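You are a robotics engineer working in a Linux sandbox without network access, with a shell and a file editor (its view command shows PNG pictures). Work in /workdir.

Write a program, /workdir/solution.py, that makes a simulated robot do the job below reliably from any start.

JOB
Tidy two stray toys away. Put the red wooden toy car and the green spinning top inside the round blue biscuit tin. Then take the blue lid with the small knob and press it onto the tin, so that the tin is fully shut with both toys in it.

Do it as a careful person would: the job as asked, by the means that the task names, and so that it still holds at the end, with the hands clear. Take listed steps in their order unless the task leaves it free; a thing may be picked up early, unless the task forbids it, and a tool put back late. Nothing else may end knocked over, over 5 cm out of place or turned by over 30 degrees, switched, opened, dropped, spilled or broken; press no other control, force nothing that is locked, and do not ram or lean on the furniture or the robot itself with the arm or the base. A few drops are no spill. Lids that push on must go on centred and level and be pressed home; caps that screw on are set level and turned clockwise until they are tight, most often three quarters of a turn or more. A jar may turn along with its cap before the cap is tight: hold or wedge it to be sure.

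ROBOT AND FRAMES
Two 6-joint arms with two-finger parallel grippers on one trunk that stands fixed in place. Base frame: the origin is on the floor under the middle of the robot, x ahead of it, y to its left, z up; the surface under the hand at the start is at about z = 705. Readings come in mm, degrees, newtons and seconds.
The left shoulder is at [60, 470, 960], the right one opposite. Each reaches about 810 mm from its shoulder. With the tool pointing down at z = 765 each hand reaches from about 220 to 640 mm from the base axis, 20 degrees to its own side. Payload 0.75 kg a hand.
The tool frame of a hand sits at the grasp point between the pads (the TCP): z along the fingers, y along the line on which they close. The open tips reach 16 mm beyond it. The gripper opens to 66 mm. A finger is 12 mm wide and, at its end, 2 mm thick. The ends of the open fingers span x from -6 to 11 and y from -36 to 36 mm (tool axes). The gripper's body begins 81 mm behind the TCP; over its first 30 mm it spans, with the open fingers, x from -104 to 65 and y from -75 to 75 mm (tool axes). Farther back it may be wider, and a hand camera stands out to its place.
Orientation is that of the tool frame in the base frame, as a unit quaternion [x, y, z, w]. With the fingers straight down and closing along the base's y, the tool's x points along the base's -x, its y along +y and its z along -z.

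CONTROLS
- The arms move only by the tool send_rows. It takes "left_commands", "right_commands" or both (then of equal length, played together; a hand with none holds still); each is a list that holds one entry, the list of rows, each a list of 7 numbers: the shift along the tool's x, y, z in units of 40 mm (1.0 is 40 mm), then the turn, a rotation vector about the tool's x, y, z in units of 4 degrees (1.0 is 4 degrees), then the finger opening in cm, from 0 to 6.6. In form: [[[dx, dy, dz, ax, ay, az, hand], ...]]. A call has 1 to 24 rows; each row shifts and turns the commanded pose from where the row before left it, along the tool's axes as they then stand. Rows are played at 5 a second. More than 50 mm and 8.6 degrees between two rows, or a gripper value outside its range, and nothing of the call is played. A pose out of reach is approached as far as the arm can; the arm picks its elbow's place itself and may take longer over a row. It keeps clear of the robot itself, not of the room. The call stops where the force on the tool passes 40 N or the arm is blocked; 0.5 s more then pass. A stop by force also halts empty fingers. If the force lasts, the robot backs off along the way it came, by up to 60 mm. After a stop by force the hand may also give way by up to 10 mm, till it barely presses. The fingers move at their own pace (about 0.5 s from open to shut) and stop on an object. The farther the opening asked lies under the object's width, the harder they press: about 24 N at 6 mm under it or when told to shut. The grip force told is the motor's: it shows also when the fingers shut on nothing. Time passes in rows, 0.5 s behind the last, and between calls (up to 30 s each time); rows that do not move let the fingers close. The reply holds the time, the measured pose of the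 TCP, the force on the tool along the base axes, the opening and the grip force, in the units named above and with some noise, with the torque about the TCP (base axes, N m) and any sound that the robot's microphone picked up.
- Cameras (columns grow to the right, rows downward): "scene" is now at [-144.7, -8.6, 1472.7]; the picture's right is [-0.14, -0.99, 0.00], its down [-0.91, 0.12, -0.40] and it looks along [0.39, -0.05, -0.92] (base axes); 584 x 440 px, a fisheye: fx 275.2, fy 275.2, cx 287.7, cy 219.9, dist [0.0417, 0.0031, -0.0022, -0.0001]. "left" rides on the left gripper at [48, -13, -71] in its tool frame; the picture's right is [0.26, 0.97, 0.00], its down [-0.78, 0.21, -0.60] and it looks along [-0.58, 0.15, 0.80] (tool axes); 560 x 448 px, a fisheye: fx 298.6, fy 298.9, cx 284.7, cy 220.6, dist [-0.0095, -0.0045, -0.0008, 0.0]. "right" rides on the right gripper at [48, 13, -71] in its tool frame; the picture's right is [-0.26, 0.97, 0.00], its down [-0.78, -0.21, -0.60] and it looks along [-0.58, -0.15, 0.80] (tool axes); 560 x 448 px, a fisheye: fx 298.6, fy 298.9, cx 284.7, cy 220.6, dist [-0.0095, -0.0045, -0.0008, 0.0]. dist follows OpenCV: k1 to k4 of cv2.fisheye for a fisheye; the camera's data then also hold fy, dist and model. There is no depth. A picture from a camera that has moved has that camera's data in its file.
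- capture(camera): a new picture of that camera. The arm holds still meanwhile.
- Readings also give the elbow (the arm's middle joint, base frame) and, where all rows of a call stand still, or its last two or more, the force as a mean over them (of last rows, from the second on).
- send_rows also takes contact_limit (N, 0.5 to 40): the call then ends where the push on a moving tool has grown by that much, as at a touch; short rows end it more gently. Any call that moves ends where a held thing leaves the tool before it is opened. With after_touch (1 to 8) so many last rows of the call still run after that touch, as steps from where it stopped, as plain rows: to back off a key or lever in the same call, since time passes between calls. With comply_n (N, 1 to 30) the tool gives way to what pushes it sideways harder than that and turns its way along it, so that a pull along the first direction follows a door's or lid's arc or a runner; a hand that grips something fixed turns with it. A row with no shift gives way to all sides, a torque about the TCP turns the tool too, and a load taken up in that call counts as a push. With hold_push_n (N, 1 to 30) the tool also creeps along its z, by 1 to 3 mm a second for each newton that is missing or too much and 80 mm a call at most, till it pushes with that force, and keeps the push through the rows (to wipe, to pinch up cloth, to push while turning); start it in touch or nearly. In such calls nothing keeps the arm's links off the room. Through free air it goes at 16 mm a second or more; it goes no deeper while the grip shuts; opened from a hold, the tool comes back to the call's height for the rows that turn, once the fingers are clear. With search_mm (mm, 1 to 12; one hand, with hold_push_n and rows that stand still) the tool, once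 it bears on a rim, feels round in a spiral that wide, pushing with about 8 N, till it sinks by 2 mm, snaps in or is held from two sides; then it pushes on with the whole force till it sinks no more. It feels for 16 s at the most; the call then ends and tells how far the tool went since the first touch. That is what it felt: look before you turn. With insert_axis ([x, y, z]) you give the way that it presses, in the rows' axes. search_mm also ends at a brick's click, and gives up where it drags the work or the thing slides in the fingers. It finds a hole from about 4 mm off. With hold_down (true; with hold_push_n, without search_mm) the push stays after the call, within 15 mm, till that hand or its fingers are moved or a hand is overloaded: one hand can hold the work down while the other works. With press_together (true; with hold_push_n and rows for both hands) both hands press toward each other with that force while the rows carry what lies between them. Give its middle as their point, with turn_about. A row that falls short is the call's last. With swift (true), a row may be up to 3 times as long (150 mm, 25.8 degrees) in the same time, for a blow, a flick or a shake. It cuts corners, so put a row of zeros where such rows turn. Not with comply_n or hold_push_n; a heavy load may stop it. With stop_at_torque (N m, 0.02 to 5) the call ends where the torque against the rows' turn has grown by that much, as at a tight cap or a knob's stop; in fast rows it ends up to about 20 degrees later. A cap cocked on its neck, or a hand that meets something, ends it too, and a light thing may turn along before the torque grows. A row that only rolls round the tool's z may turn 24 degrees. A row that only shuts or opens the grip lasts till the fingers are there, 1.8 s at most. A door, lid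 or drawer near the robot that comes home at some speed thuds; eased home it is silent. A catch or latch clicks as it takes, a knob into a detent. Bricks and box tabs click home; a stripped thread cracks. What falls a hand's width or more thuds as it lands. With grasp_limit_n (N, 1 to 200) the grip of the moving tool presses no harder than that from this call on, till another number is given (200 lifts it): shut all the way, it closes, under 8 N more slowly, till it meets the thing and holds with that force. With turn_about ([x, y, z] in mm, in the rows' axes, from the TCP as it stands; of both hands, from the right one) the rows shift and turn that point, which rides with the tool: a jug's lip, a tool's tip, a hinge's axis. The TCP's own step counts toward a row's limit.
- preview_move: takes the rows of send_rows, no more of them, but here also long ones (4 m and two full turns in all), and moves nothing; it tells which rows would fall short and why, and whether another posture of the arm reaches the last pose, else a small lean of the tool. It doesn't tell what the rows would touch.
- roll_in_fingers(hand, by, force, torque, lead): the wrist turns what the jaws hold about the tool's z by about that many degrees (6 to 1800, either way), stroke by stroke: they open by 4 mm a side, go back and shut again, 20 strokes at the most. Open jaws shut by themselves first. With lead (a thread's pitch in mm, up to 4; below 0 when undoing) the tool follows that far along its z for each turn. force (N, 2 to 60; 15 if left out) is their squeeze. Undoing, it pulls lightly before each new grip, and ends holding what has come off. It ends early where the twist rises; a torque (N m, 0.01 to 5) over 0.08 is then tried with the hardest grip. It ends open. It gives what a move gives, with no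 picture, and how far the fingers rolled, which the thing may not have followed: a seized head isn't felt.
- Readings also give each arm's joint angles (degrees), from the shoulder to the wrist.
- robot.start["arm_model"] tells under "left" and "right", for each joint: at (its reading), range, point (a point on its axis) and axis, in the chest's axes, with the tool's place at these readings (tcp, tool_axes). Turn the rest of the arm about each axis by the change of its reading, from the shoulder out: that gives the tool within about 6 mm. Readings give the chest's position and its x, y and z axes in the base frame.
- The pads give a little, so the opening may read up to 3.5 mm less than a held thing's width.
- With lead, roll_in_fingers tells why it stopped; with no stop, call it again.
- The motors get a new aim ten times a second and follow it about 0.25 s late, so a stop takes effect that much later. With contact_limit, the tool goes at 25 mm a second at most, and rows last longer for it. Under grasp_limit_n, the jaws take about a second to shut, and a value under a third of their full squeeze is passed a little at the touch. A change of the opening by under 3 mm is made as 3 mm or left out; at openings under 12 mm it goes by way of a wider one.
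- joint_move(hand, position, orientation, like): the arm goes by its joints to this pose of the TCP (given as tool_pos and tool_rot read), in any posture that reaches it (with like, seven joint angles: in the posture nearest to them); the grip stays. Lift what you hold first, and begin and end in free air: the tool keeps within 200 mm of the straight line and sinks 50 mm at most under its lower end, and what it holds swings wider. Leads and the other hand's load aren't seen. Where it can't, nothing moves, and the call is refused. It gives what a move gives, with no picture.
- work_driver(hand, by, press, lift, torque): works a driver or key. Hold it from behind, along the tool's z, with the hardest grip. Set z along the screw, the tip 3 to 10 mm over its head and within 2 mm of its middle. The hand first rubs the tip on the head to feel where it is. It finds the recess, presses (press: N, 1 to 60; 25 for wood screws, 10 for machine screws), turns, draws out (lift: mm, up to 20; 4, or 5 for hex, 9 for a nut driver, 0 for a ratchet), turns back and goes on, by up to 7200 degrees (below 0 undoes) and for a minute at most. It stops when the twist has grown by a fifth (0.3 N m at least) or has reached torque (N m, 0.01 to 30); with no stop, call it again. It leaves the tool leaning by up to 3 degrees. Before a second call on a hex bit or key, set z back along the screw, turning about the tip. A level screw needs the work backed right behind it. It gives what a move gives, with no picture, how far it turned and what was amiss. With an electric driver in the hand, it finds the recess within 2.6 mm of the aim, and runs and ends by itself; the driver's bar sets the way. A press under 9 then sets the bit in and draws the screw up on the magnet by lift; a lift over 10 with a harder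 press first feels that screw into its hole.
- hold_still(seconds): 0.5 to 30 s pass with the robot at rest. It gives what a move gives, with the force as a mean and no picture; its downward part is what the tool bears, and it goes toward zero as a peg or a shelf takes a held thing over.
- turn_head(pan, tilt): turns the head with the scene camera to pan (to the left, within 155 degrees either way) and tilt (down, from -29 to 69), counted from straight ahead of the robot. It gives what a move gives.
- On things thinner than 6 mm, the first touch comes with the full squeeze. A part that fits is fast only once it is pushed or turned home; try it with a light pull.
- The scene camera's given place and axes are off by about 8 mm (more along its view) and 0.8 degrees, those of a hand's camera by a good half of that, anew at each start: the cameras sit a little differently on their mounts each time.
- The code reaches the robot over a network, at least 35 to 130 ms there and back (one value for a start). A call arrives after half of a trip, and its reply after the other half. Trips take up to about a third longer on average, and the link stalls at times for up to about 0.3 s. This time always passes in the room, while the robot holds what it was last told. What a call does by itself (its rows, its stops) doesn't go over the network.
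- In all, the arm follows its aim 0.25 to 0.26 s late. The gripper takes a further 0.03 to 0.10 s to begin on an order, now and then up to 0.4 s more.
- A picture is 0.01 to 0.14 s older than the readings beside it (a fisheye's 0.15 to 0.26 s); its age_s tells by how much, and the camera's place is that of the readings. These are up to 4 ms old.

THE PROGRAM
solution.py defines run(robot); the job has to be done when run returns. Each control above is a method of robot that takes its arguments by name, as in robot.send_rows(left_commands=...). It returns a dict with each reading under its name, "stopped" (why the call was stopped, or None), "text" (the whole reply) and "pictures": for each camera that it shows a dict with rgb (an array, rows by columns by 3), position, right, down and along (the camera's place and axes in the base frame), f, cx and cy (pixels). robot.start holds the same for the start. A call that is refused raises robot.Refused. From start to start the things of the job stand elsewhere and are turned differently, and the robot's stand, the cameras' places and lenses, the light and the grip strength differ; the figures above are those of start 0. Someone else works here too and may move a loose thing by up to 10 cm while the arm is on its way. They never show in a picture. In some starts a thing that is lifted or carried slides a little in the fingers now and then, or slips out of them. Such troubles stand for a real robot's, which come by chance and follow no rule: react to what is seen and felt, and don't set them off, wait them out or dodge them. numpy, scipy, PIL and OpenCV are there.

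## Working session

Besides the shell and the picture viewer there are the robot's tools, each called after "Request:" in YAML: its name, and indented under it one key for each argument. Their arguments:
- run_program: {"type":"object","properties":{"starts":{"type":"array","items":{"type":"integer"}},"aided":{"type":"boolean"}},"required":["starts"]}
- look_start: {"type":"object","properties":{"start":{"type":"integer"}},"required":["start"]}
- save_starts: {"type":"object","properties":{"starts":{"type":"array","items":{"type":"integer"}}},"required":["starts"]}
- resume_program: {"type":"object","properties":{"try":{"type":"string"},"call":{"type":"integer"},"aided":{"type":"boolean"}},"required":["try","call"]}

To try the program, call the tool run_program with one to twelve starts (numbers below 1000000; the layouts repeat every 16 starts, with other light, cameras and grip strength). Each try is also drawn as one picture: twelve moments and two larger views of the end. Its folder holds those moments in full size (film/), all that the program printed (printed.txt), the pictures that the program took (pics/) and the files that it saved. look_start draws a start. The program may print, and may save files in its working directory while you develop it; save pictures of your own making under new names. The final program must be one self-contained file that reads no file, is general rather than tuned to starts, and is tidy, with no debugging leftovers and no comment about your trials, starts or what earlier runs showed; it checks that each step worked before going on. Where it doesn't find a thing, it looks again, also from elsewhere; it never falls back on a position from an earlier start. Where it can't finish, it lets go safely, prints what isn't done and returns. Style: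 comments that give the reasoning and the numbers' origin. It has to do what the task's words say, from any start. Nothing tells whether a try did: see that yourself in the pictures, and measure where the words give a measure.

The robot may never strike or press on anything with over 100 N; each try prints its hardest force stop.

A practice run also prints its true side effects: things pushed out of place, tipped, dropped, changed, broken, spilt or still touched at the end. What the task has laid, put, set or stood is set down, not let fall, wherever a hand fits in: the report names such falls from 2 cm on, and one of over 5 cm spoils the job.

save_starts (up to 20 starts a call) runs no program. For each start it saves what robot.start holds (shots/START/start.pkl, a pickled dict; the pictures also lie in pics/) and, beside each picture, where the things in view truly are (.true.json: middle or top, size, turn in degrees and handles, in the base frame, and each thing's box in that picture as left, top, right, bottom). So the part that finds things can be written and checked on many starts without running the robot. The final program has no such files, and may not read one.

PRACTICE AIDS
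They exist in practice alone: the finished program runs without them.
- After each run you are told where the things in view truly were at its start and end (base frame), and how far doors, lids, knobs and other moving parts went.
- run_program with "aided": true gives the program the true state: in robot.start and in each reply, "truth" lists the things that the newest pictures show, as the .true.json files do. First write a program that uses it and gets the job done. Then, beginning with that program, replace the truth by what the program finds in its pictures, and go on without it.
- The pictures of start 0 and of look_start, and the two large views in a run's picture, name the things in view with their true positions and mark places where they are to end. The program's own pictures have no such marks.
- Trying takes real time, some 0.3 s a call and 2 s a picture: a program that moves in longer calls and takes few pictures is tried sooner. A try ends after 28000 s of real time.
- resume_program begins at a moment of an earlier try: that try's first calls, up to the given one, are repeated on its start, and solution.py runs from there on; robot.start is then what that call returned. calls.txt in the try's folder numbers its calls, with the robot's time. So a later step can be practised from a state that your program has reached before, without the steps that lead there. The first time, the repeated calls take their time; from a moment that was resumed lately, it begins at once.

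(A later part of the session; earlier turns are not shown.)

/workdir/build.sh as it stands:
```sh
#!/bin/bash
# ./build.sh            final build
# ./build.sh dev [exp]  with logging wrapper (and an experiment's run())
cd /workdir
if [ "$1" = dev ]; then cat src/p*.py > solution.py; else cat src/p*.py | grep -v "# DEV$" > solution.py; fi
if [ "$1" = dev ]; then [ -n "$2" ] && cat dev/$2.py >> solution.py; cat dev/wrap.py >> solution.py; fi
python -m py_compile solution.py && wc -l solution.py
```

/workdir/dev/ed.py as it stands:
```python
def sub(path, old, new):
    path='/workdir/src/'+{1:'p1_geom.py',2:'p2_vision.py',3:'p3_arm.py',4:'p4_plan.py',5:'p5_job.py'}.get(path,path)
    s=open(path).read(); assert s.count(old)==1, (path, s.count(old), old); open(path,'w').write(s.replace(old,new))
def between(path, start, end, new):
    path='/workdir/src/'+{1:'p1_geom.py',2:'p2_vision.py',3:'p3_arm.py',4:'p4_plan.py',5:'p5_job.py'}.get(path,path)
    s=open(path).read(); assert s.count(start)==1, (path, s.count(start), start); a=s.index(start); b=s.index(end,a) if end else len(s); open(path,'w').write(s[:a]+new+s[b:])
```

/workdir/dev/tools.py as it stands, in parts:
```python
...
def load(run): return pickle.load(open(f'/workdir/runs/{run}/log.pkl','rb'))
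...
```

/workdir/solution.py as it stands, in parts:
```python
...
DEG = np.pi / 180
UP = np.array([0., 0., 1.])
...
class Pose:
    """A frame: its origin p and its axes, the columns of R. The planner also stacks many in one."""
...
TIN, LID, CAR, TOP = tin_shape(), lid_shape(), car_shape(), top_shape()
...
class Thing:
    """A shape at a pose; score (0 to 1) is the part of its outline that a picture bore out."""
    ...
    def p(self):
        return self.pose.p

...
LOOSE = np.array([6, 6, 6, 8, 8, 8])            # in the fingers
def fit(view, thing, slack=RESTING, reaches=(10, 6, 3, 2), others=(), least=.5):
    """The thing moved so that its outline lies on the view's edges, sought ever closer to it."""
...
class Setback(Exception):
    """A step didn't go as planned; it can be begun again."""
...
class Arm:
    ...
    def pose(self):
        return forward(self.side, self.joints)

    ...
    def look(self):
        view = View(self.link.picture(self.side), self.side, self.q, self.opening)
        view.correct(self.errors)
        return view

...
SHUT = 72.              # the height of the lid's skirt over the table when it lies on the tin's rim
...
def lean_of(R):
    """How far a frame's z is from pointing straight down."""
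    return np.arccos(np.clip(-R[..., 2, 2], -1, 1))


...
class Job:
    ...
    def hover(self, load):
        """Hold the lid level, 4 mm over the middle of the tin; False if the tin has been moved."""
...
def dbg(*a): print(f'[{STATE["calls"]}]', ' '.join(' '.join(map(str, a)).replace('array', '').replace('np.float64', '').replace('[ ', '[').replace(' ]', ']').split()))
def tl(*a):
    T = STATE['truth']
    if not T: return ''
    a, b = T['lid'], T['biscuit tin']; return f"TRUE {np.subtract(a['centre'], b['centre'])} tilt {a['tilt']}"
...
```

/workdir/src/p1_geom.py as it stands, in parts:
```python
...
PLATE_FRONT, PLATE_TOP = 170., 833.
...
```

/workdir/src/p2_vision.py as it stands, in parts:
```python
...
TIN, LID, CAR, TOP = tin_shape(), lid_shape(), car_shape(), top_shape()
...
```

View /workdir/runs/025_start141/film.png

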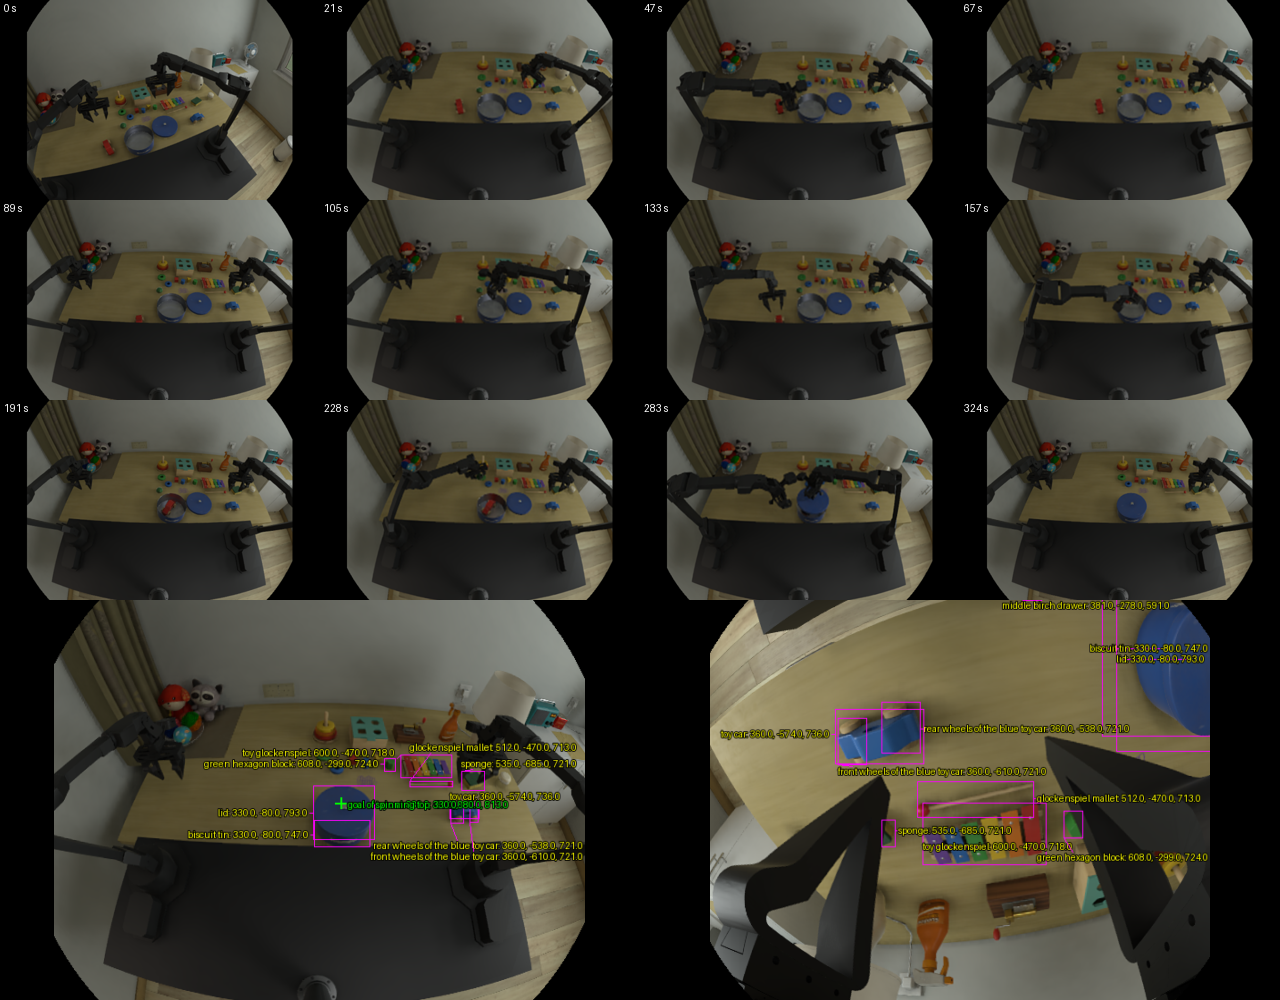

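```bash
cd /workdir
grep -h "\] end" runs/01[89]*/dbg.txt runs/02*/dbg.txt | cut -c1-120
```

```text
[184] end [-0. -0.5 72.] [0.4 -1.] 0.77 True TRUE [0. 0. 46.] tilt 0
[151] end [-0. 0. 72.4] [-0.2 -0.2] 0.78 True TRUE [0. 0. 47.] tilt 0
[244] end [1.4 -1.4 75.5] [2. -2.7] 0.63 True TRUE [1. 0. 47.] tilt 0
[303] end [0.9 -0.2 71.7] [1. -0.5] 0.76 True TRUE [0. 0. 46.] tilt 0
[169] end [1.6 -1. 72.9] [1. -1.] 0.71 True TRUE [0. 0. 47.] tilt 0
[149] end [0.3 -1.6 72.8] [-0.1 -1.] 0.73 True TRUE [1. 0. 47.] tilt 0
[202] end [-1. -1. 70.5] [-0.1 -0.2] 0.76 True TRUE [0. 0. 45.] tilt 0
[167] end [(([0.5, 0.7, -0.1]), (0.6), (1.0)), (([0.3, 0.3, -1.7]), (1.2), (0.69))] True TRUE [0. 0. 46.] tilt 0
[191] end [(([-3.1, -2.7, -0.1]), (0.7), (1.0)), (([-4.8, -1. , -3.]), (2.5), (0.71))] True TRUE [0. 0. 46.] tilt 0
[165] end [(([-0.8, 0.6, -0.2]), (0.5), (0.88)), (([-0.9, 1.3, -0.]), (1.0), (0.65))] True TRUE [0. 0. 46.] tilt 0
[175] end [(([1.8, 2.3, -0.5]), (1.4), (0.92)), (([1.4, 3.6, -1.7]), (1.0), (0.66))] True TRUE [0. 0. 46.] tilt 0
[161] end [(([0.4, 1.9, -0.1]), (0.6), (1.0)), (([-1.2, -0. , -1.8]), (0.4), (0.64))] True TRUE [0. 0. 46.] tilt 0
[167] end [(([-6.3, -3. , -0.7]), (0.8), (0.95)), (([-5.7, -5.8, -2.2]), (0.1), (0.64))] True TRUE [0. 0. 46.] tilt 0
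[166] end [(([1.1, 0.1, 1.4]), (0.5), (0.95)), (([0.8, -1.3, -1.]), (0.9), (0.69))] True TRUE [0. 0. 47.] tilt 0
[162] end [(([-1.2, -1.8, 1.2]), (0.3), (0.98)), (([-2.5, -1.7, -0.5]), (0.7), (0.72))] True TRUE [0. 0. 47.] tilt 0
[148] end [(([0.5, 0.4, 0.]), (0.5), (0.89)), (([1.5, -1.7, -1.4]), (0.4), (0.63))] True TRUE [0. 0. 46.] tilt 0
[171] end [(([-0.1, 0.4, -0.2]), (0.4), (0.91)), (([0.1, 1.4, -1.3]), (1.7), (0.63))] True TRUE [0. 0. 46.] tilt 0
[199] end [(([0.4, -3.1, -0.4]), (0.8), (1.0)), (([-0.3, -2. , -2.1]), (1.0), (0.66))] True TRUE [0. 0. 46.] tilt 0
[159] end [(([1.4, 0.8, 0.4]), (0.6), (0.86)), (([0.8, 1.9, -1.1]), (0.9), (0.71))] True TRUE [0. 1. 47.] tilt 0
[154] end [(([0.1, 0.6, -1.2]), (0.6), (1.0)), (([-0. , 1.9, -1.9]), (0.9), (0.7))] True TRUE [0. 0. 46.] tilt 0
[369] end [(([0.1, -0.2, 0.]), (0.4), (0.9)), (([-0.9, 1.3, -2.2]), (1.9), (0.71))] True TRUE [0. 0. 46.] tilt 0
[237] end [(([1.4, -1. , 1.1]), (0.4), (0.96)), (([-0.1, 0.3, -0.3]), (0.7), (0.7))] True TRUE [1. 0. 47.] tilt 0
[236] end [(([1.9, 0.1, 0.6]), (0.4), (0.94)), (([0.9, 1.3, -0.7]), (1.0), (0.67))] True TRUE [1. 0. 47.] tilt 0
[248] end [(([1.4, 1.3, -0.5]), (0.7), (1.0)), (([1. , -0.4, -1.3]), (0.3), (0.66))] True TRUE [0. 0. 46.] tilt 0
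[183] end [((-0.4), (0.6)), ((-2.9), (2.9))] True TRUE [0. 0. 46.] tilt 0
[178] end [((0.2), (0.8)), ((-1.0), (1.3))] True TRUE [0. 0. 46.] tilt 0
[184] end [((0.7), (0.4)), ((-1.5), (1.0))] True TRUE [0. 0. 47.] tilt 0
[163] end [((0.2), (0.4)), ((-1.1), (0.8))] True TRUE [0. 0. 46.] tilt 0
[154] end [((0.5), (0.7)), ((-1.6), (0.7))] True TRUE [0. 0. 46.] tilt 0
[185] end [((0.1), (0.5)), ((-0.7), (0.8))] True TRUE [0. 0. 46.] tilt 0
[217] end [((1.7), (0.4)), ((-0.3), (0.8))] True TRUE [1. -1. 47.] tilt 0
[158] end [((-1.5), (0.8)), ((-3.1), (0.4))] True TRUE [0. 0. 46.] tilt 0
[157] end [((1.5), (0.7)), ((-0.6), (0.5))] True TRUE [1. 0. 47.] tilt 0
[180] end [((-0.1), (0.8)), ((-2.2), (1.4))] True TRUE [0. 0. 46.] tilt 0
[160] end [((0.5), (0.9)), ((-0.5), (0.5))] True TRUE [0. 0. 47.] tilt 0
[160] end [((1.8), (0.2)), ((-1.6), (2.2))] True TRUE [0. 1. 47.] tilt 0
[158] end [((-0.5), (0.3)), ((-2.1), (2.3))] True TRUE [0. 0. 46.] tilt 0
```

```bash
cd /workdir && python3 - <<'E'
import sys; sys.path.insert(0,'/workdir/dev')
from ed import *
between(5,"        # Each camera shows a shut lid within","    def hover(self, load):",'''        # From above, the camera gives the lid's height to 2 mm and its tilt to 1.5 degrees.
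        shut = Thing(LID, Pose(self.known[TIN].p + SHUT * UP))
        lid = fit(load.arm.look(), shut, LOOSE)
        dbg('end', round(lid.p[2] - shut.p[2], 1), round(lean_of(-lid.pose.R) / DEG, 1), round(lid.score, 2), self.link.latched, tl())  # DEV
        level = lid.score > .4 and lid.p[2] < shut.p[2] + 5 and lean_of(-lid.pose.R) < 3 * DEG
        if not (level and self.link.latched):
            raise Setback('the lid is not shut')

''')
E
./build.sh && python3 dev/lint.py; awk 'length>100' solution.py | head; grep -n "dbg\|DEV\|truth\|open(" solution.py; diff -r dev/src_022 src
```

```text
1728 solution.py
unused top []
unused methods []
unused attrs set()
diff -r dev/src_022/p1_geom.py src/p1_geom.py
18a19,20
> # The arms stand on a plate whose front edge, measured in pictures, is close to that of the table.
> PLATE_FRONT, PLATE_TOP = 170., 833.
diff -r dev/src_022/p2_vision.py src/p2_vision.py
271,272c271,275
<         """Whether the points X are in the picture, and not behind the fingers or other things."""
<         seen = self.in_frame(self.pixels(X))
---
>         """Whether the points X are in the picture, and not behind the robot or other things."""
>         uv = self.pixels(X)
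>         seen = self.in_frame(uv)
>         if self.camera.p[2] > PLATE_TOP:
>             seen &= (X[:, 2] > PLATE_TOP) | (self.at_height(uv, PLATE_TOP)[:, 0] > PLATE_FRONT)
diff -r dev/src_022/p3_arm.py src/p3_arm.py
80c80,81
<             if reply['stopped']:        # the command is then set to where the arm has got to
---
>             stop = reply['stopped'] or 'out of reach' in reply['text'] and 'a move fell short'
>             if stop:                    # the command is then set to where the arm has got to
82c83
<                 raise Setback(reply['stopped'])
---
>                 raise Setback(stop)
diff -r dev/src_022/p4_plan.py src/p4_plan.py
51a52,57
> def plate_room(tools, opening):
>     """How far a hand that comes down stays from the plate, less 12 mm that the robot keeps free."""
>     edge = combinations([PLATE_FRONT], range(-600, 601, 12), PLATE_TOP - np.r_[0, 33, 66]).T
>     return hand_room(tools, opening, edge[flat_distance(edge, tools.p[0]) < 220]) - 12
> 
> 
138c144
<                        hand_room(before, opening, tin.skin)], axis=0)
---
>                        hand_room(before, opening, tin.skin), plate_room(some, opening)], axis=0)
220c226,227
<     cost = add_slow_cost(tools, cost, lambda some: crowding(hand_room(some, opening, fixed)))
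---
>     cost = add_slow_cost(tools, cost, lambda some: crowding(
>         np.minimum(hand_room(some, opening, fixed), plate_room(some, opening))))
diff -r dev/src_022/p5_job.py src/p5_job.py
97a98,99
>         if spot[0] < PLATE_FRONT + 110:     # this roll brings the camera out from over the plate
>             roll = -70 * MIRROR[arm.side]
246a249,254
>         # What juts over the table's edge, 45 mm before the plate, is drawn in: it would catch on
>         # the plate, and could not be put back.
>         jut = PLATE_FRONT + 45 - self.load.thing.skin[:, 0].min()
>         if jut > 0:
>             self.load.home = self.load.home.moved((jut, 0, 0))
>             arm.line(arm.pose.moved((jut, 0, 10)), 7, free=False)
364c372
<         # Each camera shows a shut lid within 4 mm of its height and 2.5 degrees of level.
---
>         # From above, the camera gives the lid's height to 2 mm and its tilt to 1.5 degrees.
366,369c374,376
<         seen = [fit(arm.look(), shut, LOOSE) for arm in self.arms.values()]
<         dbg('end', [(round(lid.p[2] - shut.p[2], 1), round(lean_of(-lid.pose.R) / DEG, 1)) for lid in seen], self.link.latched, tl())  # DEV
<         level = all(lid.score > .4 and lid.p[2] < shut.p[2] + 6 and lean_of(-lid.pose.R) < 3.5 * DEG
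<                     for lid in seen)
---
>         lid = fit(load.arm.look(), shut, LOOSE)
>         dbg('end', round(lid.p[2] - shut.p[2], 1), round(lean_of(-lid.pose.R) / DEG, 1), round(lid.score, 2), self.link.latched, tl())  # DEV
>         level = lid.score > .4 and lid.p[2] < shut.p[2] + 5 and lean_of(-lid.pose.R) < 3 * DEG
```

```bash
cd /workdir && cp solution.py dev/final_candidate_1.py
```

```text
(no output)
```

Request:
run_program:
  starts: [1000,1001,1002,1003,1004,1005,1006,1007,1008,1009,1010,1011]

```text
start 1000: the program ran to its end; ended at 295 s after 191 calls; force stops 0; side effects: none; picture: runs/026_start1000/film.png
truly, at the start (base frame, mm): toy car middle [362.0, 228.0, 736.0], turned -120.0 degrees; biscuit tin middle [381.0, -5.0, 747.0], turned 91.0 degrees; spinning top middle [524.0, 37.0, 728.0], turned -98.0 degrees; front wheels of the red toy car middle [344.0, 197.0, 721.0], turned to 0.0 degrees (shut 0.0, open 360.0); rear wheels of the red toy car middle [380.0, 259.0, 721.0], turned to 0.0 degrees (shut 0.0, open 360.0); lid middle [450.0, -250.0, 722.0], turned -90.0 degrees
truly, at the end (base frame, mm): toy car middle [355.0, 7.0, 740.0], turned 50.0 degrees; biscuit tin middle [376.0, -14.0, 747.0], turned 91.0 degrees; toy car middle [410.0, -524.0, 736.0], turned -90.0 degrees; rear wheels of the blue toy car middle [410.0, -488.0, 721.0], turned to 0.0 degrees (shut 0.0, open 360.0); front wheels of the blue toy car middle [410.0, -560.0, 721.0], turned to 0.0 degrees (shut 0.0, open 360.0); glockenspiel mallet middle [562.0, -420.0, 713.0], turned -90.0 degrees; sponge middle [585.0, -635.0, 721.0]; toy glockenspiel middle [650.0, -420.0, 718.0], turned -90.0 degrees
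truly, parts that move: front wheels of the red toy car turns from 0 (shut) to 360 (open) degrees: 0 at the start, -1.4 to 0.1 on the way, -0.7 at the end; rear wheels of the red toy car turns from 0 (shut) to 360 (open) degrees: 0 at the start, -3.3 to 0.6 on the way, -3.3 at the end; rear wheels of the blue toy car turns from 0 (shut) to 360 (open) degrees: 0 at the start, 0 to 0 on the way, 0 at the end; front wheels of the blue toy car turns from 0 (shut) to 360 (open) degrees: 0 at the start, 0 to 0 on the way, 0 at the end; middle birch drawer slides from 0 (shut) to 304 (open) mm: 0 at the start, 0 to 0 on the way, 0 at the end; left birch drawer slides from 0 (shut) to 304 (open) mm: 0 at the start, 0 to 0 on the way, 0 at the end; top grey drawer slides from 0 (shut) to 296 (open) mm: 0 at the start, 0 to 0 on the way, 0 at the end; shape sorter lid turns from 0 (shut) to 115 (open) degrees: -0 at the start, -0 to -0 on the way, -0 at the end

start 1001: the program ran to its end; ended at 258 s after 162 calls; force stops 0; side effects: none; picture: runs/026_start1001/film.png
truly, at the start (base frame, mm): toy car middle [366.0, 210.0, 736.0], turned -159.0 degrees; biscuit tin middle [375.0, -11.0, 747.0], turned 167.0 degrees; spinning top middle [553.0, 56.0, 728.0], turned 174.0 degrees; lid middle [450.0, -250.0, 722.0], turned -90.0 degrees; front wheels of the red toy car middle [332.0, 197.0, 721.0], turned to 0.0 degrees (shut 0.0, open 360.0); rear wheels of the red toy car middle [400.0, 223.0, 721.0], turned to 0.0 degrees (shut 0.0, open 360.0); blue cylinder block middle [658.0, -143.0, 724.0], turned -73.0 degrees; green hexagon block middle [658.0, -249.0, 724.0], turned -39.0 degrees; blue stacking ring middle [635.0, -20.0, 714.0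], turned -90.0 degrees; yellow triangle block middle [685.0, -193.0, 724.0], turned -56.0 degrees; red cube block middle [680.0, -90.0, 721.0], turned -90.0 degrees; middle birch drawer middle [431.0, -228.0, 591.0], slid to 0.0 (shut 0.0, open 304.0); rear wheels of the blue toy car middle [410.0, -488.0, 721.0], turned to 0.0 degrees (shut 0.0, open 360.0); glockenspiel mallet middle [562.0, -420.0, 713.0], turned -90.0 degrees; toy car middle [410.0, -524.0, 736.0], turned -90.0 degrees; toy glockenspiel middle [650.0, -420.0, 718.0], turned -90.0 degrees
truly, at the end (base frame, mm): toy car middle [352.0, 2.0, 740.0], turned -118.0 degrees; biscuit tin middle [369.0, -16.0, 747.0], turned 167.0 degrees; toy car middle [410.0, -524.0, 736.0], turned -90.0 degrees; rear wheels of the blue toy car middle [410.0, -488.0, 721.0], turned to 0.0 degrees (shut 0.0, open 360.0); front wheels of the blue toy car middle [410.0, -560.0, 721.0], turned to 0.0 degrees (shut 0.0, open 360.0); glockenspiel mallet middle [562.0, -420.0, 713.0], turned -90.0 degrees; toy glockenspiel middle [650.0, -420.0, 718.0], turned -90.0 degrees; sponge middle [585.0, -635.0, 721.0]
truly, parts that move: front wheels of the red toy car turns from 0 (shut) to 360 (open) degrees: 0 at the start, -3.6 to 4.8 on the way, 4.8 at the end; rear wheels of the red toy car turns from 0 (shut) to 360 (open) degrees: 0 at the start, -4.4 to 0 on the way, -3 at the end; middle birch drawer slides from 0 (shut) to 304 (open) mm: 0 at the start, 0 to 0 on the way, 0 at the end; rear wheels of the blue toy car turns from 0 (shut) to 360 (open) degrees: 0 at the start, 0 to 0 on the way, 0 at the end; front wheels of the blue toy car turns from 0 (shut) to 360 (open) degrees: 0 at the start, 0 to 0 on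 the way, 0 at the end; left birch drawer slides from 0 (shut) to 304 (open) mm: 0 at the start, 0 to 0 on the way, 0 at the end; shape sorter lid turns from 0 (shut) to 115 (open) degrees: -0 at the start, -0 to -0 on the way, -0 at the end

start 1002: the program ran to its end; ended at 241 s after 157 calls; force stops 0; side effects: none; picture: runs/026_start1002/film.png
truly, at the start (base frame, mm): toy car middle [367.0, 306.0, 736.0], turned -143.0 degrees; biscuit tin middle [330.0, -30.0, 747.0], turned -90.0 degrees; spinning top middle [553.0, 72.0, 728.0], turned 95.0 degrees; front wheels of the red toy car middle [338.0, 284.0, 721.0], turned to 0.0 degrees (shut 0.0, open 360.0); rear wheels of the red toy car middle [396.0, 328.0, 721.0], turned to 0.0 degrees (shut 0.0, open 360.0); lid middle [400.0, -250.0, 722.0], turned -90.0 degrees; blue stacking ring middle [585.0, -20.0, 714.0], turned -90.0 degrees; left birch drawer middle [381.0, 194.0, 591.0], slid to 0.0 (shut 0.0, open 304.0)
truly, at the end (base frame, mm): toy car middle [298.0, -30.0, 740.0], turned -93.0 degrees; biscuit tin middle [330.0, -30.0, 747.0], turned -90.0 degrees; toy car middle [360.0, -524.0, 736.0], turned -90.0 degrees; rear wheels of the blue toy car middle [360.0, -488.0, 721.0], turned to 0.0 degrees (shut 0.0, open 360.0); front wheels of the blue toy car middle [360.0, -560.0, 721.0], turned to 0.0 degrees (shut 0.0, open 360.0); glockenspiel mallet middle [512.0, -420.0, 713.0], turned -90.0 degrees; toy glockenspiel middle [600.0, -420.0, 718.0], turned -90.0 degrees; sponge middle [535.0, -635.0, 721.0]; green hexagon block middle [608.0, -249.0, 724.0], turned -39.0 degrees
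truly, parts that move: front wheels of the red toy car turns from 0 (shut) to 360 (open) degrees: 0 at the start, 0 to 4.5 on the way, 4.2 at the end; rear wheels of the red toy car turns from 0 (shut) to 360 (open) degrees: 0 at the start, -1.9 to 2.3 on the way, -1.9 at the end; left birch drawer slides from 0 (shut) to 304 (open) mm: 0 at the start, 0 to 0 on the way, 0 at the end; rear wheels of the blue toy car turns from 0 (shut) to 360 (open) degrees: 0 at the start, 0 to 0 on the way, 0 at the end; front wheels of the blue toy car turns from 0 (shut) to 360 (open) degrees: 0 at the start, 0 to 0 on the way, 0 at the end; middle birch drawer slides from 0 (shut) to 304 (open) mm: 0 at the start, 0 to 0 on the way, 0 at the end; shape sorter lid turns from 0 (shut) to 115 (open) degrees: -0 at the start, -0 to -0 on the way, -0 at the end

start 1003: the program ran to its end; ended at 238 s after 145 calls; force stops 0; side effects: none; picture: runs/026_start1003/film.png
truly, at the start (base frame, mm): toy car middle [465.0, 205.0, 736.0], turned -112.0 degrees; biscuit tin middle [294.0, -106.0, 747.0], turned 2.0 degrees; spinning top middle [485.0, -31.0, 728.0], turned -42.0 degrees; front wheels of the red toy car middle [452.0, 171.0, 721.0], turned to -0.0 degrees (shut 0.0, open 360.0); lid middle [400.0, -350.0, 722.0], turned -90.0 degrees; rear wheels of the red toy car middle [478.0, 239.0, 721.0], turned to -0.0 degrees (shut 0.0, open 360.0); blue cylinder block middle [608.0, -243.0, 724.0], turned -73.0 degrees; blue stacking ring middle [585.0, -120.0, 714.0], turned -90.0 degrees; red cube block middle [630.0, -190.0, 721.0], turned -90.0 degrees; green hexagon block middle [608.0, -349.0, 724.0], turned -39.0 degrees; yellow triangle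 block middle [635.0, -293.0, 724.0], turned -56.0 degrees
truly, at the end (base frame, mm): toy car middle [315.0, -88.0, 740.0], turned -48.0 degrees; biscuit tin middle [295.0, -105.0, 747.0], turned 2.0 degrees; rear wheels of the blue toy car middle [360.0, -588.0, 721.0], turned to 0.0 degrees (shut 0.0, open 360.0); toy car middle [360.0, -624.0, 736.0], turned -90.0 degrees; front wheels of the blue toy car middle [360.0, -660.0, 721.0], turned to 0.0 degrees (shut 0.0, open 360.0); glockenspiel mallet middle [512.0, -520.0, 713.0], turned -90.0 degrees; lid middle [295.0, -105.0, 793.0], turned -53.0 degrees; toy glockenspiel middle [600.0, -520.0, 718.0], turned -90.0 degrees; green hexagon block middle [608.0, -349.0, 724.0], turned -39.0 degrees; middle birch drawer middle [381.0, -328.0, 591.0], slid to 0.0 (shut 0.0, open 304.0); yellow triangle block middle [635.0, -293.0, 724.0], turned -56.0 degrees; blue cylinder block middle [608.0, -243.0, 724.0], turned -73.0 degrees
truly, parts that move: front wheels of the red toy car turns from 0 (shut) to 360 (open) degrees: -0 at the start, -1.1 to 6.1 on the way, 5.7 at the end; rear wheels of the red toy car turns from 0 (shut) to 360 (open) degrees: -0 at the start, -10.8 to 0.3 on the way, -10.8 at the end; rear wheels of the blue toy car turns from 0 (shut) to 360 (open) degrees: 0 at the start, 0 to 0 on the way, 0 at the end; front wheels of the blue toy car turns from 0 (shut) to 360 (open) degrees: 0 at the start, 0 to 0 on the way, 0 at the end; middle birch drawer slides from 0 (shut) to 304 (open) mm: 0 at the start, 0 to 0 on the way, 0 at the end; top grey drawer slides from 0 (shut) to 296 (open) mm: 0 at the start, 0 to 0 on the way, 0 at the end; left birch drawer slides from 0 (shut) to 304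 (open) mm: 0 at the start, 0 to 0 on the way, 0 at the end; shape sorter lid turns from 0 (shut) to 115 (open) degrees: -0 at the start, -0 to -0 on the way, -0 at the end

start 1004: the program ran to its end; ended at 251 s after 163 calls; force stops 0; side effects: none; picture: runs/026_start1004/film.png
truly, at the start (base frame, mm): toy car middle [340.0, 177.0, 736.0], turned -87.0 degrees; biscuit tin middle [324.0, -66.0, 747.0], turned 83.0 degrees; spinning top middle [520.0, 42.0, 728.0], turned 42.0 degrees; front wheels of the red toy car middle [342.0, 141.0, 721.0], turned to 0.0 degrees (shut 0.0, open 360.0); rear wheels of the red toy car middle [338.0, 213.0, 721.0], turned to 0.0 degrees (shut 0.0, open 360.0); lid middle [400.0, -300.0, 722.0], turned -90.0 degrees; blue stacking ring middle [585.0, -70.0, 714.0], turned -90.0 degrees; blue cylinder block middle [608.0, -193.0, 724.0], turned -73.0 degrees; green stacking ring middle [665.0, -15.0, 714.0], turned -90.0 degrees; red cube block middle [630.0, -140.0, 721.0], turned -90.0 degrees
truly, at the end (base frame, mm): toy car middle [302.0, -55.0, 740.0], turned -123.0 degrees; biscuit tin middle [323.0, -67.0, 747.0], turned 83.0 degrees; rear wheels of the blue toy car middle [360.0, -538.0, 721.0], turned to 0.0 degrees (shut 0.0, open 360.0); toy car middle [360.0, -574.0, 736.0], turned -90.0 degrees; front wheels of the blue toy car middle [360.0, -610.0, 721.0], turned to 0.0 degrees (shut 0.0, open 360.0); glockenspiel mallet middle [512.0, -470.0, 713.0], turned -90.0 degrees; toy glockenspiel middle [600.0, -470.0, 718.0], turned -90.0 degrees; lid middle [323.0, -67.0, 793.0], turned -59.0 degrees; green hexagon block middle [608.0, -299.0, 724.0], turned -39.0 degrees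; sponge middle [535.0, -685.0, 721.0]; middle birch drawer middle [381.0, -278.0, 591.0], slid to 0.0 (shut 0.0, open 304.0); front wheels of the red toy car middle [282.0, -85.0, 725.0], turned to 0.1 degrees (shut 0.0, open 360.0)
truly, parts that move: front wheels of the red toy car turns from 0 (shut) to 360 (open) degrees: 0 at the start, -5.4 to 0.1 on the way, 0.1 at the end; rear wheels of the red toy car turns from 0 (shut) to 360 (open) degrees: 0 at the start, -13.7 to 2.9 on the way, -13.4 at the end; rear wheels of the blue toy car turns from 0 (shut) to 360 (open) degrees: 0 at the start, 0 to 0 on the way, 0 at the end; front wheels of the blue toy car turns from 0 (shut) to 360 (open) degrees: 0 at the start, 0 to 0 on the way, 0 at the end; middle birch drawer slides from 0 (shut) to 304 (open) mm: 0 at the start, 0 to 0 on the way, 0 at the end; left birch drawer slides from 0 (shut) to 304 (open) mm: 0 at the start, 0 to 0 on the way, 0 at the end; shape sorter lid turns from 0 (shut) to 115 (open) degrees: -0 at the start, -0 to -0 on the way, -0 at the end

start 1005: the program ran to its end; ended at 264 s after 158 calls; force stops 0; side effects: none; picture: runs/026_start1005/film.png
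truly, at the start (base frame, mm): toy car middle [357.0, 145.0, 736.0], turned 16.0 degrees; biscuit tin middle [330.0, -80.0, 747.0], turned -90.0 degrees; spinning top middle [510.0, 3.0, 728.0], turned 3.0 degrees; rear wheels of the red toy car middle [322.0, 135.0, 721.0], turned to -0.0 degrees (shut 0.0, open 360.0); front wheels of the red toy car middle [392.0, 155.0, 721.0], turned to -0.0 degrees (shut 0.0, open 360.0); lid middle [400.0, -300.0, 722.0], turned -90.0 degrees; blue stacking ring middle [585.0, -70.0, 714.0], turned -90.0 degrees; left birch drawer middle [381.0, 144.0, 591.0], slid to 0.0 (shut 0.0, open 304.0); green stacking ring middle [665.0, -15.0, 714.0], turned -90.0 degrees; red cube block middle [630.0, -140.0, 721.0], turned -90.0 degrees; blue cylinder block middle [608.0, -193.0, 724.0], turned -73.0 degrees
truly, at the end (base frame, mm): toy car middle [338.0, -52.0, 740.0], turned 166.0 degrees; biscuit tin middle [330.0, -79.0, 747.0], turned -90.0 degrees; rear wheels of the blue toy car middle [360.0, -538.0, 721.0], turned to 0.0 degrees (shut 0.0, open 360.0); toy car middle [360.0, -574.0, 736.0], turned -90.0 degrees; front wheels of the blue toy car middle [360.0, -610.0, 721.0], turned to 0.0 degrees (shut 0.0, open 360.0); glockenspiel mallet middle [512.0, -470.0, 713.0], turned -90.0 degrees; toy glockenspiel middle [600.0, -470.0, 718.0], turned -90.0 degrees; lid middle [330.0, -79.0, 793.0], turned -61.0 degrees; green hexagon block middle [608.0, -299.0, 724.0], turned -39.0 degrees; middle birch drawer middle [381.0, -278.0, 591.0], slid to 0.0 (shut 0.0, open 304.0); sponge middle [535.0, -685.0, 721.0]
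truly, parts that move: rear wheels of the red toy car turns from 0 (shut) to 360 (open) degrees: -0 at the start, -4.3 to 0.4 on the way, -4.3 at the end; front wheels of the red toy car turns from 0 (shut) to 360 (open) degrees: -0 at the start, -0 to 21.8 on the way, 21.2 at the end; left birch drawer slides from 0 (shut) to 304 (open) mm: 0 at the start, 0 to 0 on the way, 0 at the end; rear wheels of the blue toy car turns from 0 (shut) to 360 (open) degrees: 0 at the start, 0 to 0 on the way, 0 at the end; front wheels of the blue toy car turns from 0 (shut) to 360 (open) degrees: 0 at the start, 0 to 0 on the way, 0 at the end; middle birch drawer slides from 0 (shut) to 304 (open) mm: 0 at the start, 0 to 0 on the way, 0 at the end; shape sorter lid turns from 0 (shut) to 115 (open) degrees: -0 at the start, -0 to -0 on the way, -0 at the end

start 1006: the program ran to its end; ended at 308 s after 191 calls; force stops 0; side effects: none; picture: runs/026_start1006/film.png
truly, at the start (base frame, mm): toy car middle [343.0, 103.0, 736.0], turned 127.0 degrees; biscuit tin middle [330.0, -80.0, 747.0], turned -90.0 degrees; spinning top middle [518.0, 11.0, 728.0], turned 2.0 degrees; rear wheels of the red toy car middle [365.0, 74.0, 721.0], turned to 0.0 degrees (shut 0.0, open 360.0); front wheels of the red toy car middle [321.0, 132.0, 721.0], turned to 0.0 degrees (shut 0.0, open 360.0); lid middle [400.0, -300.0, 722.0], turned -90.0 degrees; blue stacking ring middle [585.0, -70.0, 714.0], turned -90.0 degrees; left birch drawer middle [381.0, 144.0, 591.0], slid to 0.0 (shut 0.0, open 304.0); green stacking ring middle [665.0, -15.0, 714.0], turned -90.0 degrees; red cube block middle [630.0, -140.0, 721.0], turned -90.0 degrees
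truly, at the end (base frame, mm): toy car middle [282.0, -122.0, 740.0], turned 108.0 degrees; biscuit tin middle [305.0, -100.0, 747.0], turned -89.0 degrees; rear wheels of the blue toy car middle [360.0, -538.0, 721.0], turned to 0.0 degrees (shut 0.0, open 360.0); toy car middle [360.0, -574.0, 736.0], turned -90.0 degrees; front wheels of the blue toy car middle [360.0, -610.0, 721.0], turned to 0.0 degrees (shut 0.0, open 360.0); glockenspiel mallet middle [512.0, -470.0, 713.0], turned -90.0 degrees; lid middle [305.0, -99.0, 794.0], turned -60.0 degrees; toy glockenspiel middle [600.0, -470.0, 718.0], turned -90.0 degrees; green hexagon block middle [608.0, -299.0, 724.0], turned -39.0 degrees; middle birch drawer middle [381.0, -278.0, 591.0], slid to 0.0 (shut 0.0, open 304.0); front wheels of the red toy car middle [271.0, -88.0, 725.0], turned to -449.4 degrees (shut 0.0, open 360.0); sponge middle [535.0, -685.0, 721.0]
truly, parts that move: rear wheels of the red toy car turns from 0 (shut) to 360 (open) degrees: 0 at the start, -458.5 to 0 on the way, -454.8 at the end; front wheels of the red toy car turns from 0 (shut) to 360 (open) degrees: 0 at the start, -469.3 to 0 on the way, -449.4 at the end; left birch drawer slides from 0 (shut) to 304 (open) mm: 0 at the start, 0 to 0 on the way, 0 at the end; rear wheels of the blue toy car turns from 0 (shut) to 360 (open) degrees: 0 at the start, 0 to 0 on the way, 0 at the end; front wheels of the blue toy car turns from 0 (shut) to 360 (open) degrees: 0 at the start, 0 to 0 on the way, 0 at the end; middle birch drawer slides from 0 (shut) to 304 (open) mm: 0 at the start, 0 to 0 on the way, 0 at the end; shape sorter lid turns from 0 (shut) to 115 (open) degrees: -0 at the start, -0 to -0 on the way,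 -0 at the end
Trying again: the red car is not where it was.
Trying again: the red car lay too close to the tin.

start 1007: the program ran to its end; ended at 249 s after 151 calls; force stops 0; side effects: none; picture: runs/026_start1007/film.png
truly, at the start (base frame, mm): toy car middle [317.0, 154.0, 736.0], turned 147.0 degrees; biscuit tin middle [327.0, -69.0, 747.0], turned 84.0 degrees; spinning top middle [501.0, -60.0, 728.0], turned -158.0 degrees; rear wheels of the red toy car middle [347.0, 134.0, 721.0], turned to 0.0 degrees (shut 0.0, open 360.0); front wheels of the red toy car middle [287.0, 174.0, 721.0], turned to 0.0 degrees (shut 0.0, open 360.0); lid middle [400.0, -300.0, 722.0], turned -90.0 degrees; blue stacking ring middle [585.0, -70.0, 714.0], turned -90.0 degrees; blue cylinder block middle [608.0, -193.0, 724.0], turned -73.0 degrees; green hexagon block middle [608.0, -299.0, 724.0], turned -39.0 degrees; yellow triangle block middle [635.0, -243.0, 724.0], turned -56.0 degrees; red cube block middle [630.0, -140.0, 721.0], turned -90.0 degrees; rear wheels of the blue toy car middle [360.0, -538.0, 721.0], turned to 0.0 degrees (shut 0.0, open 360.0); green stacking ring middle [665.0, -15.0, 714.0], turned -90.0 degrees; glockenspiel mallet middle [512.0, -470.0, 713.0], turned -90.0 degrees; toy car middle [360.0, -574.0, 736.0], turned -90.0 degrees
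truly, at the end (base frame, mm): toy car middle [309.0, -40.0, 740.0], turned 28.0 degrees; biscuit tin middle [325.0, -70.0, 747.0], turned 84.0 degrees; rear wheels of the blue toy car middle [360.0, -538.0, 721.0], turned to 0.0 degrees (shut 0.0, open 360.0); toy car middle [360.0, -574.0, 736.0], turned -90.0 degrees; front wheels of the blue toy car middle [360.0, -610.0, 721.0], turned to 0.0 degrees (shut 0.0, open 360.0); glockenspiel mallet middle [512.0, -470.0, 713.0], turned -90.0 degrees; toy glockenspiel middle [600.0, -470.0, 718.0], turned -90.0 degrees; lid middle [325.0, -70.0, 793.0], turned -59.0 degrees; green hexagon block middle [608.0, -299.0, 724.0], turned -39.0 degrees; sponge middle [535.0, -685.0, 721.0]; middle birch drawer middle [381.0, -278.0, 591.0], slid to 0.0 (shut 0.0, open 304.0)
truly, parts that move: rear wheels of the red toy car turns from 0 (shut) to 360 (open) degrees: 0 at the start, -2.8 to 0.6 on the way, -2.5 at the end; front wheels of the red toy car turns from 0 (shut) to 360 (open) degrees: 0 at the start, -0.2 to 1.6 on the way, 1 at the end; rear wheels of the blue toy car turns from 0 (shut) to 360 (open) degrees: 0 at the start, 0 to 0 on the way, 0 at the end; front wheels of the blue toy car turns from 0 (shut) to 360 (open) degrees: 0 at the start, 0 to 0 on the way, 0 at the end; middle birch drawer slides from 0 (shut) to 304 (open) mm: 0 at the start, 0 to 0 on the way, 0 at the end; left birch drawer slides from 0 (shut) to 304 (open) mm: 0 at the start, 0 to 0 on the way, 0 at the end; shape sorter lid turns from 0 (shut) to 115 (open) degrees: -0 at the start, -0 to -0 on the way, -0 at the end

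start 1008: the program ran to its end; ended at 227 s after 147 calls; force stops 0; side effects: none; picture: runs/026_start1008/film.png
truly, at the start (base frame, mm): toy car middle [428.0, 160.0, 736.0], turned -3.0 degrees; biscuit tin middle [297.0, -135.0, 747.0], turned 88.0 degrees; spinning top middle [469.0, -43.0, 728.0], turned -75.0 degrees; rear wheels of the red toy car middle [392.0, 162.0, 721.0], turned to -0.0 degrees (shut 0.0, open 360.0); front wheels of the red toy car middle [464.0, 158.0, 721.0], turned to -0.0 degrees (shut 0.0, open 360.0); lid middle [400.0, -350.0, 722.0], turned -90.0 degrees; blue stacking ring middle [585.0, -120.0, 714.0], turned -90.0 degrees; left birch drawer middle [381.0, 94.0, 591.0], slid to 0.0 (shut 0.0, open 304.0)
truly, at the end (base frame, mm): toy car middle [321.0, -115.0, 740.0], turned -59.0 degrees; biscuit tin middle [297.0, -134.0, 747.0], turned 87.0 degrees; rear wheels of the blue toy car middle [360.0, -588.0, 721.0], turned to 0.0 degrees (shut 0.0, open 360.0); toy car middle [360.0, -624.0, 736.0], turned -90.0 degrees; front wheels of the blue toy car middle [360.0, -660.0, 721.0], turned to 0.0 degrees (shut 0.0, open 360.0); lid middle [297.0, -134.0, 793.0], turned -55.0 degrees; glockenspiel mallet middle [512.0, -520.0, 713.0], turned -90.0 degrees; toy glockenspiel middle [600.0, -520.0, 718.0], turned -90.0 degrees; green hexagon block middle [608.0, -349.0, 724.0], turned -39.0 degrees; middle birch drawer middle [381.0, -328.0, 591.0], slid to 0.0 (shut 0.0, open 304.0); rear wheels of the red toy car middle [302.0, -84.0, 725.0], turned to -40.6 degrees (shut 0.0, open 360.0); yellow triangle block middle [635.0, -293.0, 724.0], turned -56.0 degrees; blue cylinder block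 middle [608.0, -243.0, 724.0], turned -73.0 degrees
truly, parts that move: rear wheels of the red toy car turns from 0 (shut) to 360 (open) degrees: -0 at the start, -40.6 to 5.9 on the way, -40.6 at the end; front wheels of the red toy car turns from 0 (shut) to 360 (open) degrees: -0 at the start, -0.5 to 1.6 on the way, 1.3 at the end; left birch drawer slides from 0 (shut) to 304 (open) mm: 0 at the start, 0 to 0 on the way, 0 at the end; top grey drawer slides from 0 (shut) to 296 (open) mm: 0 at the start, 0 to 0 on the way, 0 at the end; rear wheels of the blue toy car turns from 0 (shut) to 360 (open) degrees: 0 at the start, 0 to 0 on the way, 0 at the end; front wheels of the blue toy car turns from 0 (shut) to 360 (open) degrees: 0 at the start, 0 to 0 on the way, 0 at the end; middle birch drawer slides from 0 (shut) to 304 (open) mm: 0 at the start, 0 to 0 on the way, 0 at the end; shape sorter lid turns from 0 (shut) to 115 (open) degrees: -0 at the start, -0 to -0 on the way, -0 at the end

start 1009: the program ran to its end; ended at 288 s after 170 calls; force stops 0; side effects: none; picture: runs/026_start1009/film.png
truly, at the start (base frame, mm): toy car middle [438.0, 84.0, 736.0], turned 165.0 degrees; biscuit tin middle [330.0, -80.0, 747.0], turned -90.0 degrees; spinning top middle [483.0, -77.0, 728.0], turned 167.0 degrees; front wheels of the red toy car middle [403.0, 93.0, 721.0], turned to -0.0 degrees (shut 0.0, open 360.0); rear wheels of the red toy car middle [473.0, 75.0, 721.0], turned to -0.0 degrees (shut 0.0, open 360.0); lid middle [400.0, -300.0, 722.0], turned -90.0 degrees; blue stacking ring middle [585.0, -70.0, 714.0], turned -90.0 degrees; green hexagon block middle [608.0, -299.0, 724.0], turned -39.0 degrees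; blue cylinder block middle [608.0, -193.0, 724.0], turned -73.0 degrees; yellow triangle block middle [635.0, -243.0, 724.0], turned -56.0 degrees; green stacking ring middle [665.0, -15.0, 714.0], turned -90.0 degrees; red cube block middle [630.0, -140.0, 721.0], turned -90.0 degrees; rear wheels of the blue toy car middle [360.0, -538.0, 721.0], turned to 0.0 degrees (shut 0.0, open 360.0); glockenspiel mallet middle [512.0, -470.0, 713.0], turned -90.0 degrees; toy car middle [360.0, -574.0, 736.0], turned -90.0 degrees; toy glockenspiel middle [600.0, -470.0, 718.0], turned -90.0 degrees
truly, at the end (base frame, mm): toy car middle [325.0, -57.0, 740.0], turned -178.0 degrees; biscuit tin middle [330.0, -79.0, 747.0], turned -90.0 degrees; rear wheels of the blue toy car middle [360.0, -538.0, 721.0], turned to 0.0 degrees (shut 0.0, open 360.0); toy car middle [360.0, -574.0, 736.0], turned -90.0 degrees; front wheels of the blue toy car middle [360.0, -610.0, 721.0], turned to 0.0 degrees (shut 0.0, open 360.0); glockenspiel mallet middle [512.0, -470.0, 713.0], turned -90.0 degrees; toy glockenspiel middle [600.0, -470.0, 718.0], turned -90.0 degrees; lid middle [330.0, -79.0, 794.0], turned -62.0 degrees; green hexagon block middle [608.0, -299.0, 724.0], turned -39.0 degrees; sponge middle [535.0, -685.0, 721.0]; middle birch drawer middle [381.0, -278.0, 591.0], slid to 0.0 (shut 0.0, open 304.0)
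truly, parts that move: front wheels of the red toy car turns from 0 (shut) to 360 (open) degrees: -0 at the start, -0 to 275 on the way, 272.7 at the end; rear wheels of the red toy car turns from 0 (shut) to 360 (open) degrees: -0 at the start, -0 to 260.4 on the way, 255 at the end; rear wheels of the blue toy car turns from 0 (shut) to 360 (open) degrees: 0 at the start, 0 to 0 on the way, 0 at the end; front wheels of the blue toy car turns from 0 (shut) to 360 (open) degrees: 0 at the start, 0 to 0 on the way, 0 at the end; middle birch drawer slides from 0 (shut) to 304 (open) mm: 0 at the start, 0 to 0 on the way, 0 at the end; left birch drawer slides from 0 (shut) to 304 (open) mm: 0 at the start, 0 to 0 on the way, 0 at the end; shape sorter lid turns from 0 (shut) to 115 (open) degrees: -0 at the start, -0 to -0 on the way, -0 at the end
Trying again: the red car is not where it was.

start 1010: the program ran to its end; ended at 337 s after 209 calls; force stops 0; side effects: none; picture: runs/026_start1010/film.png
truly, at the start (base frame, mm): toy car middle [419.0, 165.0, 736.0], turned 120.0 degrees; biscuit tin middle [361.0, -60.0, 747.0], turned -89.0 degrees; spinning top middle [521.0, -5.0, 728.0], turned 141.0 degrees; rear wheels of the red toy car middle [437.0, 134.0, 721.0], turned to 0.0 degrees (shut 0.0, open 360.0); front wheels of the red toy car middle [401.0, 196.0, 721.0], turned to 0.0 degrees (shut 0.0, open 360.0); lid middle [450.0, -300.0, 722.0], turned -90.0 degrees; left birch drawer middle [431.0, 144.0, 591.0], slid to 0.0 (shut 0.0, open 304.0); blue stacking ring middle [635.0, -70.0, 714.0], turned -90.0 degrees; green stacking ring middle [715.0, -15.0, 714.0], turned -90.0 degrees
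truly, at the end (base frame, mm): toy car middle [380.0, -33.0, 740.0], turned 146.0 degrees; biscuit tin middle [362.0, -59.0, 747.0], turned -89.0 degrees; rear wheels of the blue toy car middle [410.0, -538.0, 721.0], turned to 0.0 degrees (shut 0.0, open 360.0); toy car middle [410.0, -574.0, 736.0], turned -90.0 degrees; front wheels of the blue toy car middle [410.0, -610.0, 721.0], turned to 0.0 degrees (shut 0.0, open 360.0); glockenspiel mallet middle [562.0, -470.0, 713.0], turned -90.0 degrees; lid middle [361.0, -58.0, 794.0], turned -62.0 degrees; toy glockenspiel middle [650.0, -470.0, 718.0], turned -90.0 degrees; middle birch drawer middle [431.0, -278.0, 591.0], slid to 0.0 (shut 0.0, open 304.0)
truly, parts that move: rear wheels of the red toy car turns from 0 (shut) to 360 (open) degrees: 0 at the start, -233.8 to 2.6 on the way, -233.8 at the end; front wheels of the red toy car turns from 0 (shut) to 360 (open) degrees: 0 at the start, -0.4 to 155.1 on the way, 153.5 at the end; left birch drawer slides from 0 (shut) to 304 (open) mm: 0 at the start, 0 to 0 on the way, 0 at the end; rear wheels of the blue toy car turns from 0 (shut) to 360 (open) degrees: 0 at the start, 0 to 0 on the way, 0 at the end; front wheels of the blue toy car turns from 0 (shut) to 360 (open) degrees: 0 at the start, 0 to 0 on the way, 0 at the end; middle birch drawer slides from 0 (shut) to 304 (open) mm: 0 at the start, 0 to 0 on the way, 0 at the end; shape sorter lid turns from 0 (shut) to 115 (open) degrees: -0 at the start, -0 to -0 on the way, -0 at the end
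Trying again: stopped in row 5 (left hand): the held thing left the tool; the commanded pose is now the measured one.
Trying again: stopped in row 6 (left hand): the held thing left the tool; the commanded pose is now the measured one.

start 1011: the program ran to its end; ended at 248 s after 154 calls; force stops 0; side effects: none; picture: runs/026_start1011/film.png
truly, at the start (base frame, mm): toy car middle [455.0, 175.0, 736.0], turned -8.0 degrees; biscuit tin middle [330.0, -130.0, 747.0], turned -90.0 degrees; spinning top middle [520.0, -12.0, 728.0], turned 119.0 degrees; rear wheels of the red toy car middle [419.0, 180.0, 721.0], turned to 0.0 degrees (shut 0.0, open 360.0); front wheels of the red toy car middle [491.0, 170.0, 721.0], turned to 0.0 degrees (shut 0.0, open 360.0); lid middle [400.0, -350.0, 722.0], turned -90.0 degrees; blue stacking ring middle [585.0, -120.0, 714.0], turned -90.0 degrees; green stacking ring middle [665.0, -65.0, 714.0], turned -90.0 degrees; blue cylinder block middle [608.0, -243.0, 724.0], turned -73.0 degrees; green hexagon block middle [608.0, -349.0, 724.0], turned -39.0 degrees; red cube block middle [630.0, -190.0, 721.0], turned -90.0 degrees; yellow triangle block middle [635.0, -293.0, 724.0], turned -56.0 degrees
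truly, at the end (base frame, mm): toy car middle [303.0, -139.0, 740.0], turned 108.0 degrees; biscuit tin middle [330.0, -130.0, 747.0], turned -90.0 degrees; spinning top middle [366.0, -104.0, 731.0], turned 24.0 degrees; rear wheels of the blue toy car middle [360.0, -588.0, 721.0], turned to 0.0 degrees (shut 0.0, open 360.0); toy car middle [360.0, -624.0, 736.0], turned -90.0 degrees; front wheels of the blue toy car middle [360.0, -660.0, 721.0], turned to 0.0 degrees (shut 0.0, open 360.0); lid middle [330.0, -129.0, 794.0], turned -57.0 degrees; glockenspiel mallet middle [512.0, -520.0, 713.0], turned -90.0 degrees; toy glockenspiel middle [600.0, -520.0, 718.0], turned -90.0 degrees; green hexagon block middle [608.0, -349.0, 724.0], turned -39.0 degrees; middle birch drawer middle [381.0, -328.0, 591.0], slid to 0.0 (shut 0.0, open 304.0); front wheels of the red toy car middle [292.0, -105.0, 725.0], turned to 14.3 degrees (shut 0.0, open 360.0); yellow triangle block middle [635.0, -293.0, 724.0], turned -56.0 degrees; blue cylinder block middle [608.0, -243.0, 724.0], turned -73.0 degrees
truly, parts that move: rear wheels of the red toy car turns from 0 (shut) to 360 (open) degrees: 0 at the start, -3.4 to 0.1 on the way, -3.4 at the end; front wheels of the red toy car turns from 0 (shut) to 360 (open) degrees: 0 at the start, -17.5 to 14.3 on the way, 14.3 at the end; rear wheels of the blue toy car turns from 0 (shut) to 360 (open) degrees: 0 at the start, 0 to 0 on the way, 0 at the end; front wheels of the blue toy car turns from 0 (shut) to 360 (open) degrees: 0 at the start, 0 to 0 on the way, 0 at the end; middle birch drawer slides from 0 (shut) to 304 (open) mm: 0 at the start, 0 to 0 on the way, 0 at the end; top grey drawer slides from 0 (shut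) to 296 (open) mm: 0 at the start, 0 to 0 on the way, 0 at the end; shape sorter lid turns from 0 (shut) to 115 (open) degrees: -0 at the start, -0 to -0 on the way, -0 at the end; left birch drawer slides from 0 (shut) to 304 (open) mm: 0 at the start, 0 to 0 on the way, 0 at the end
```

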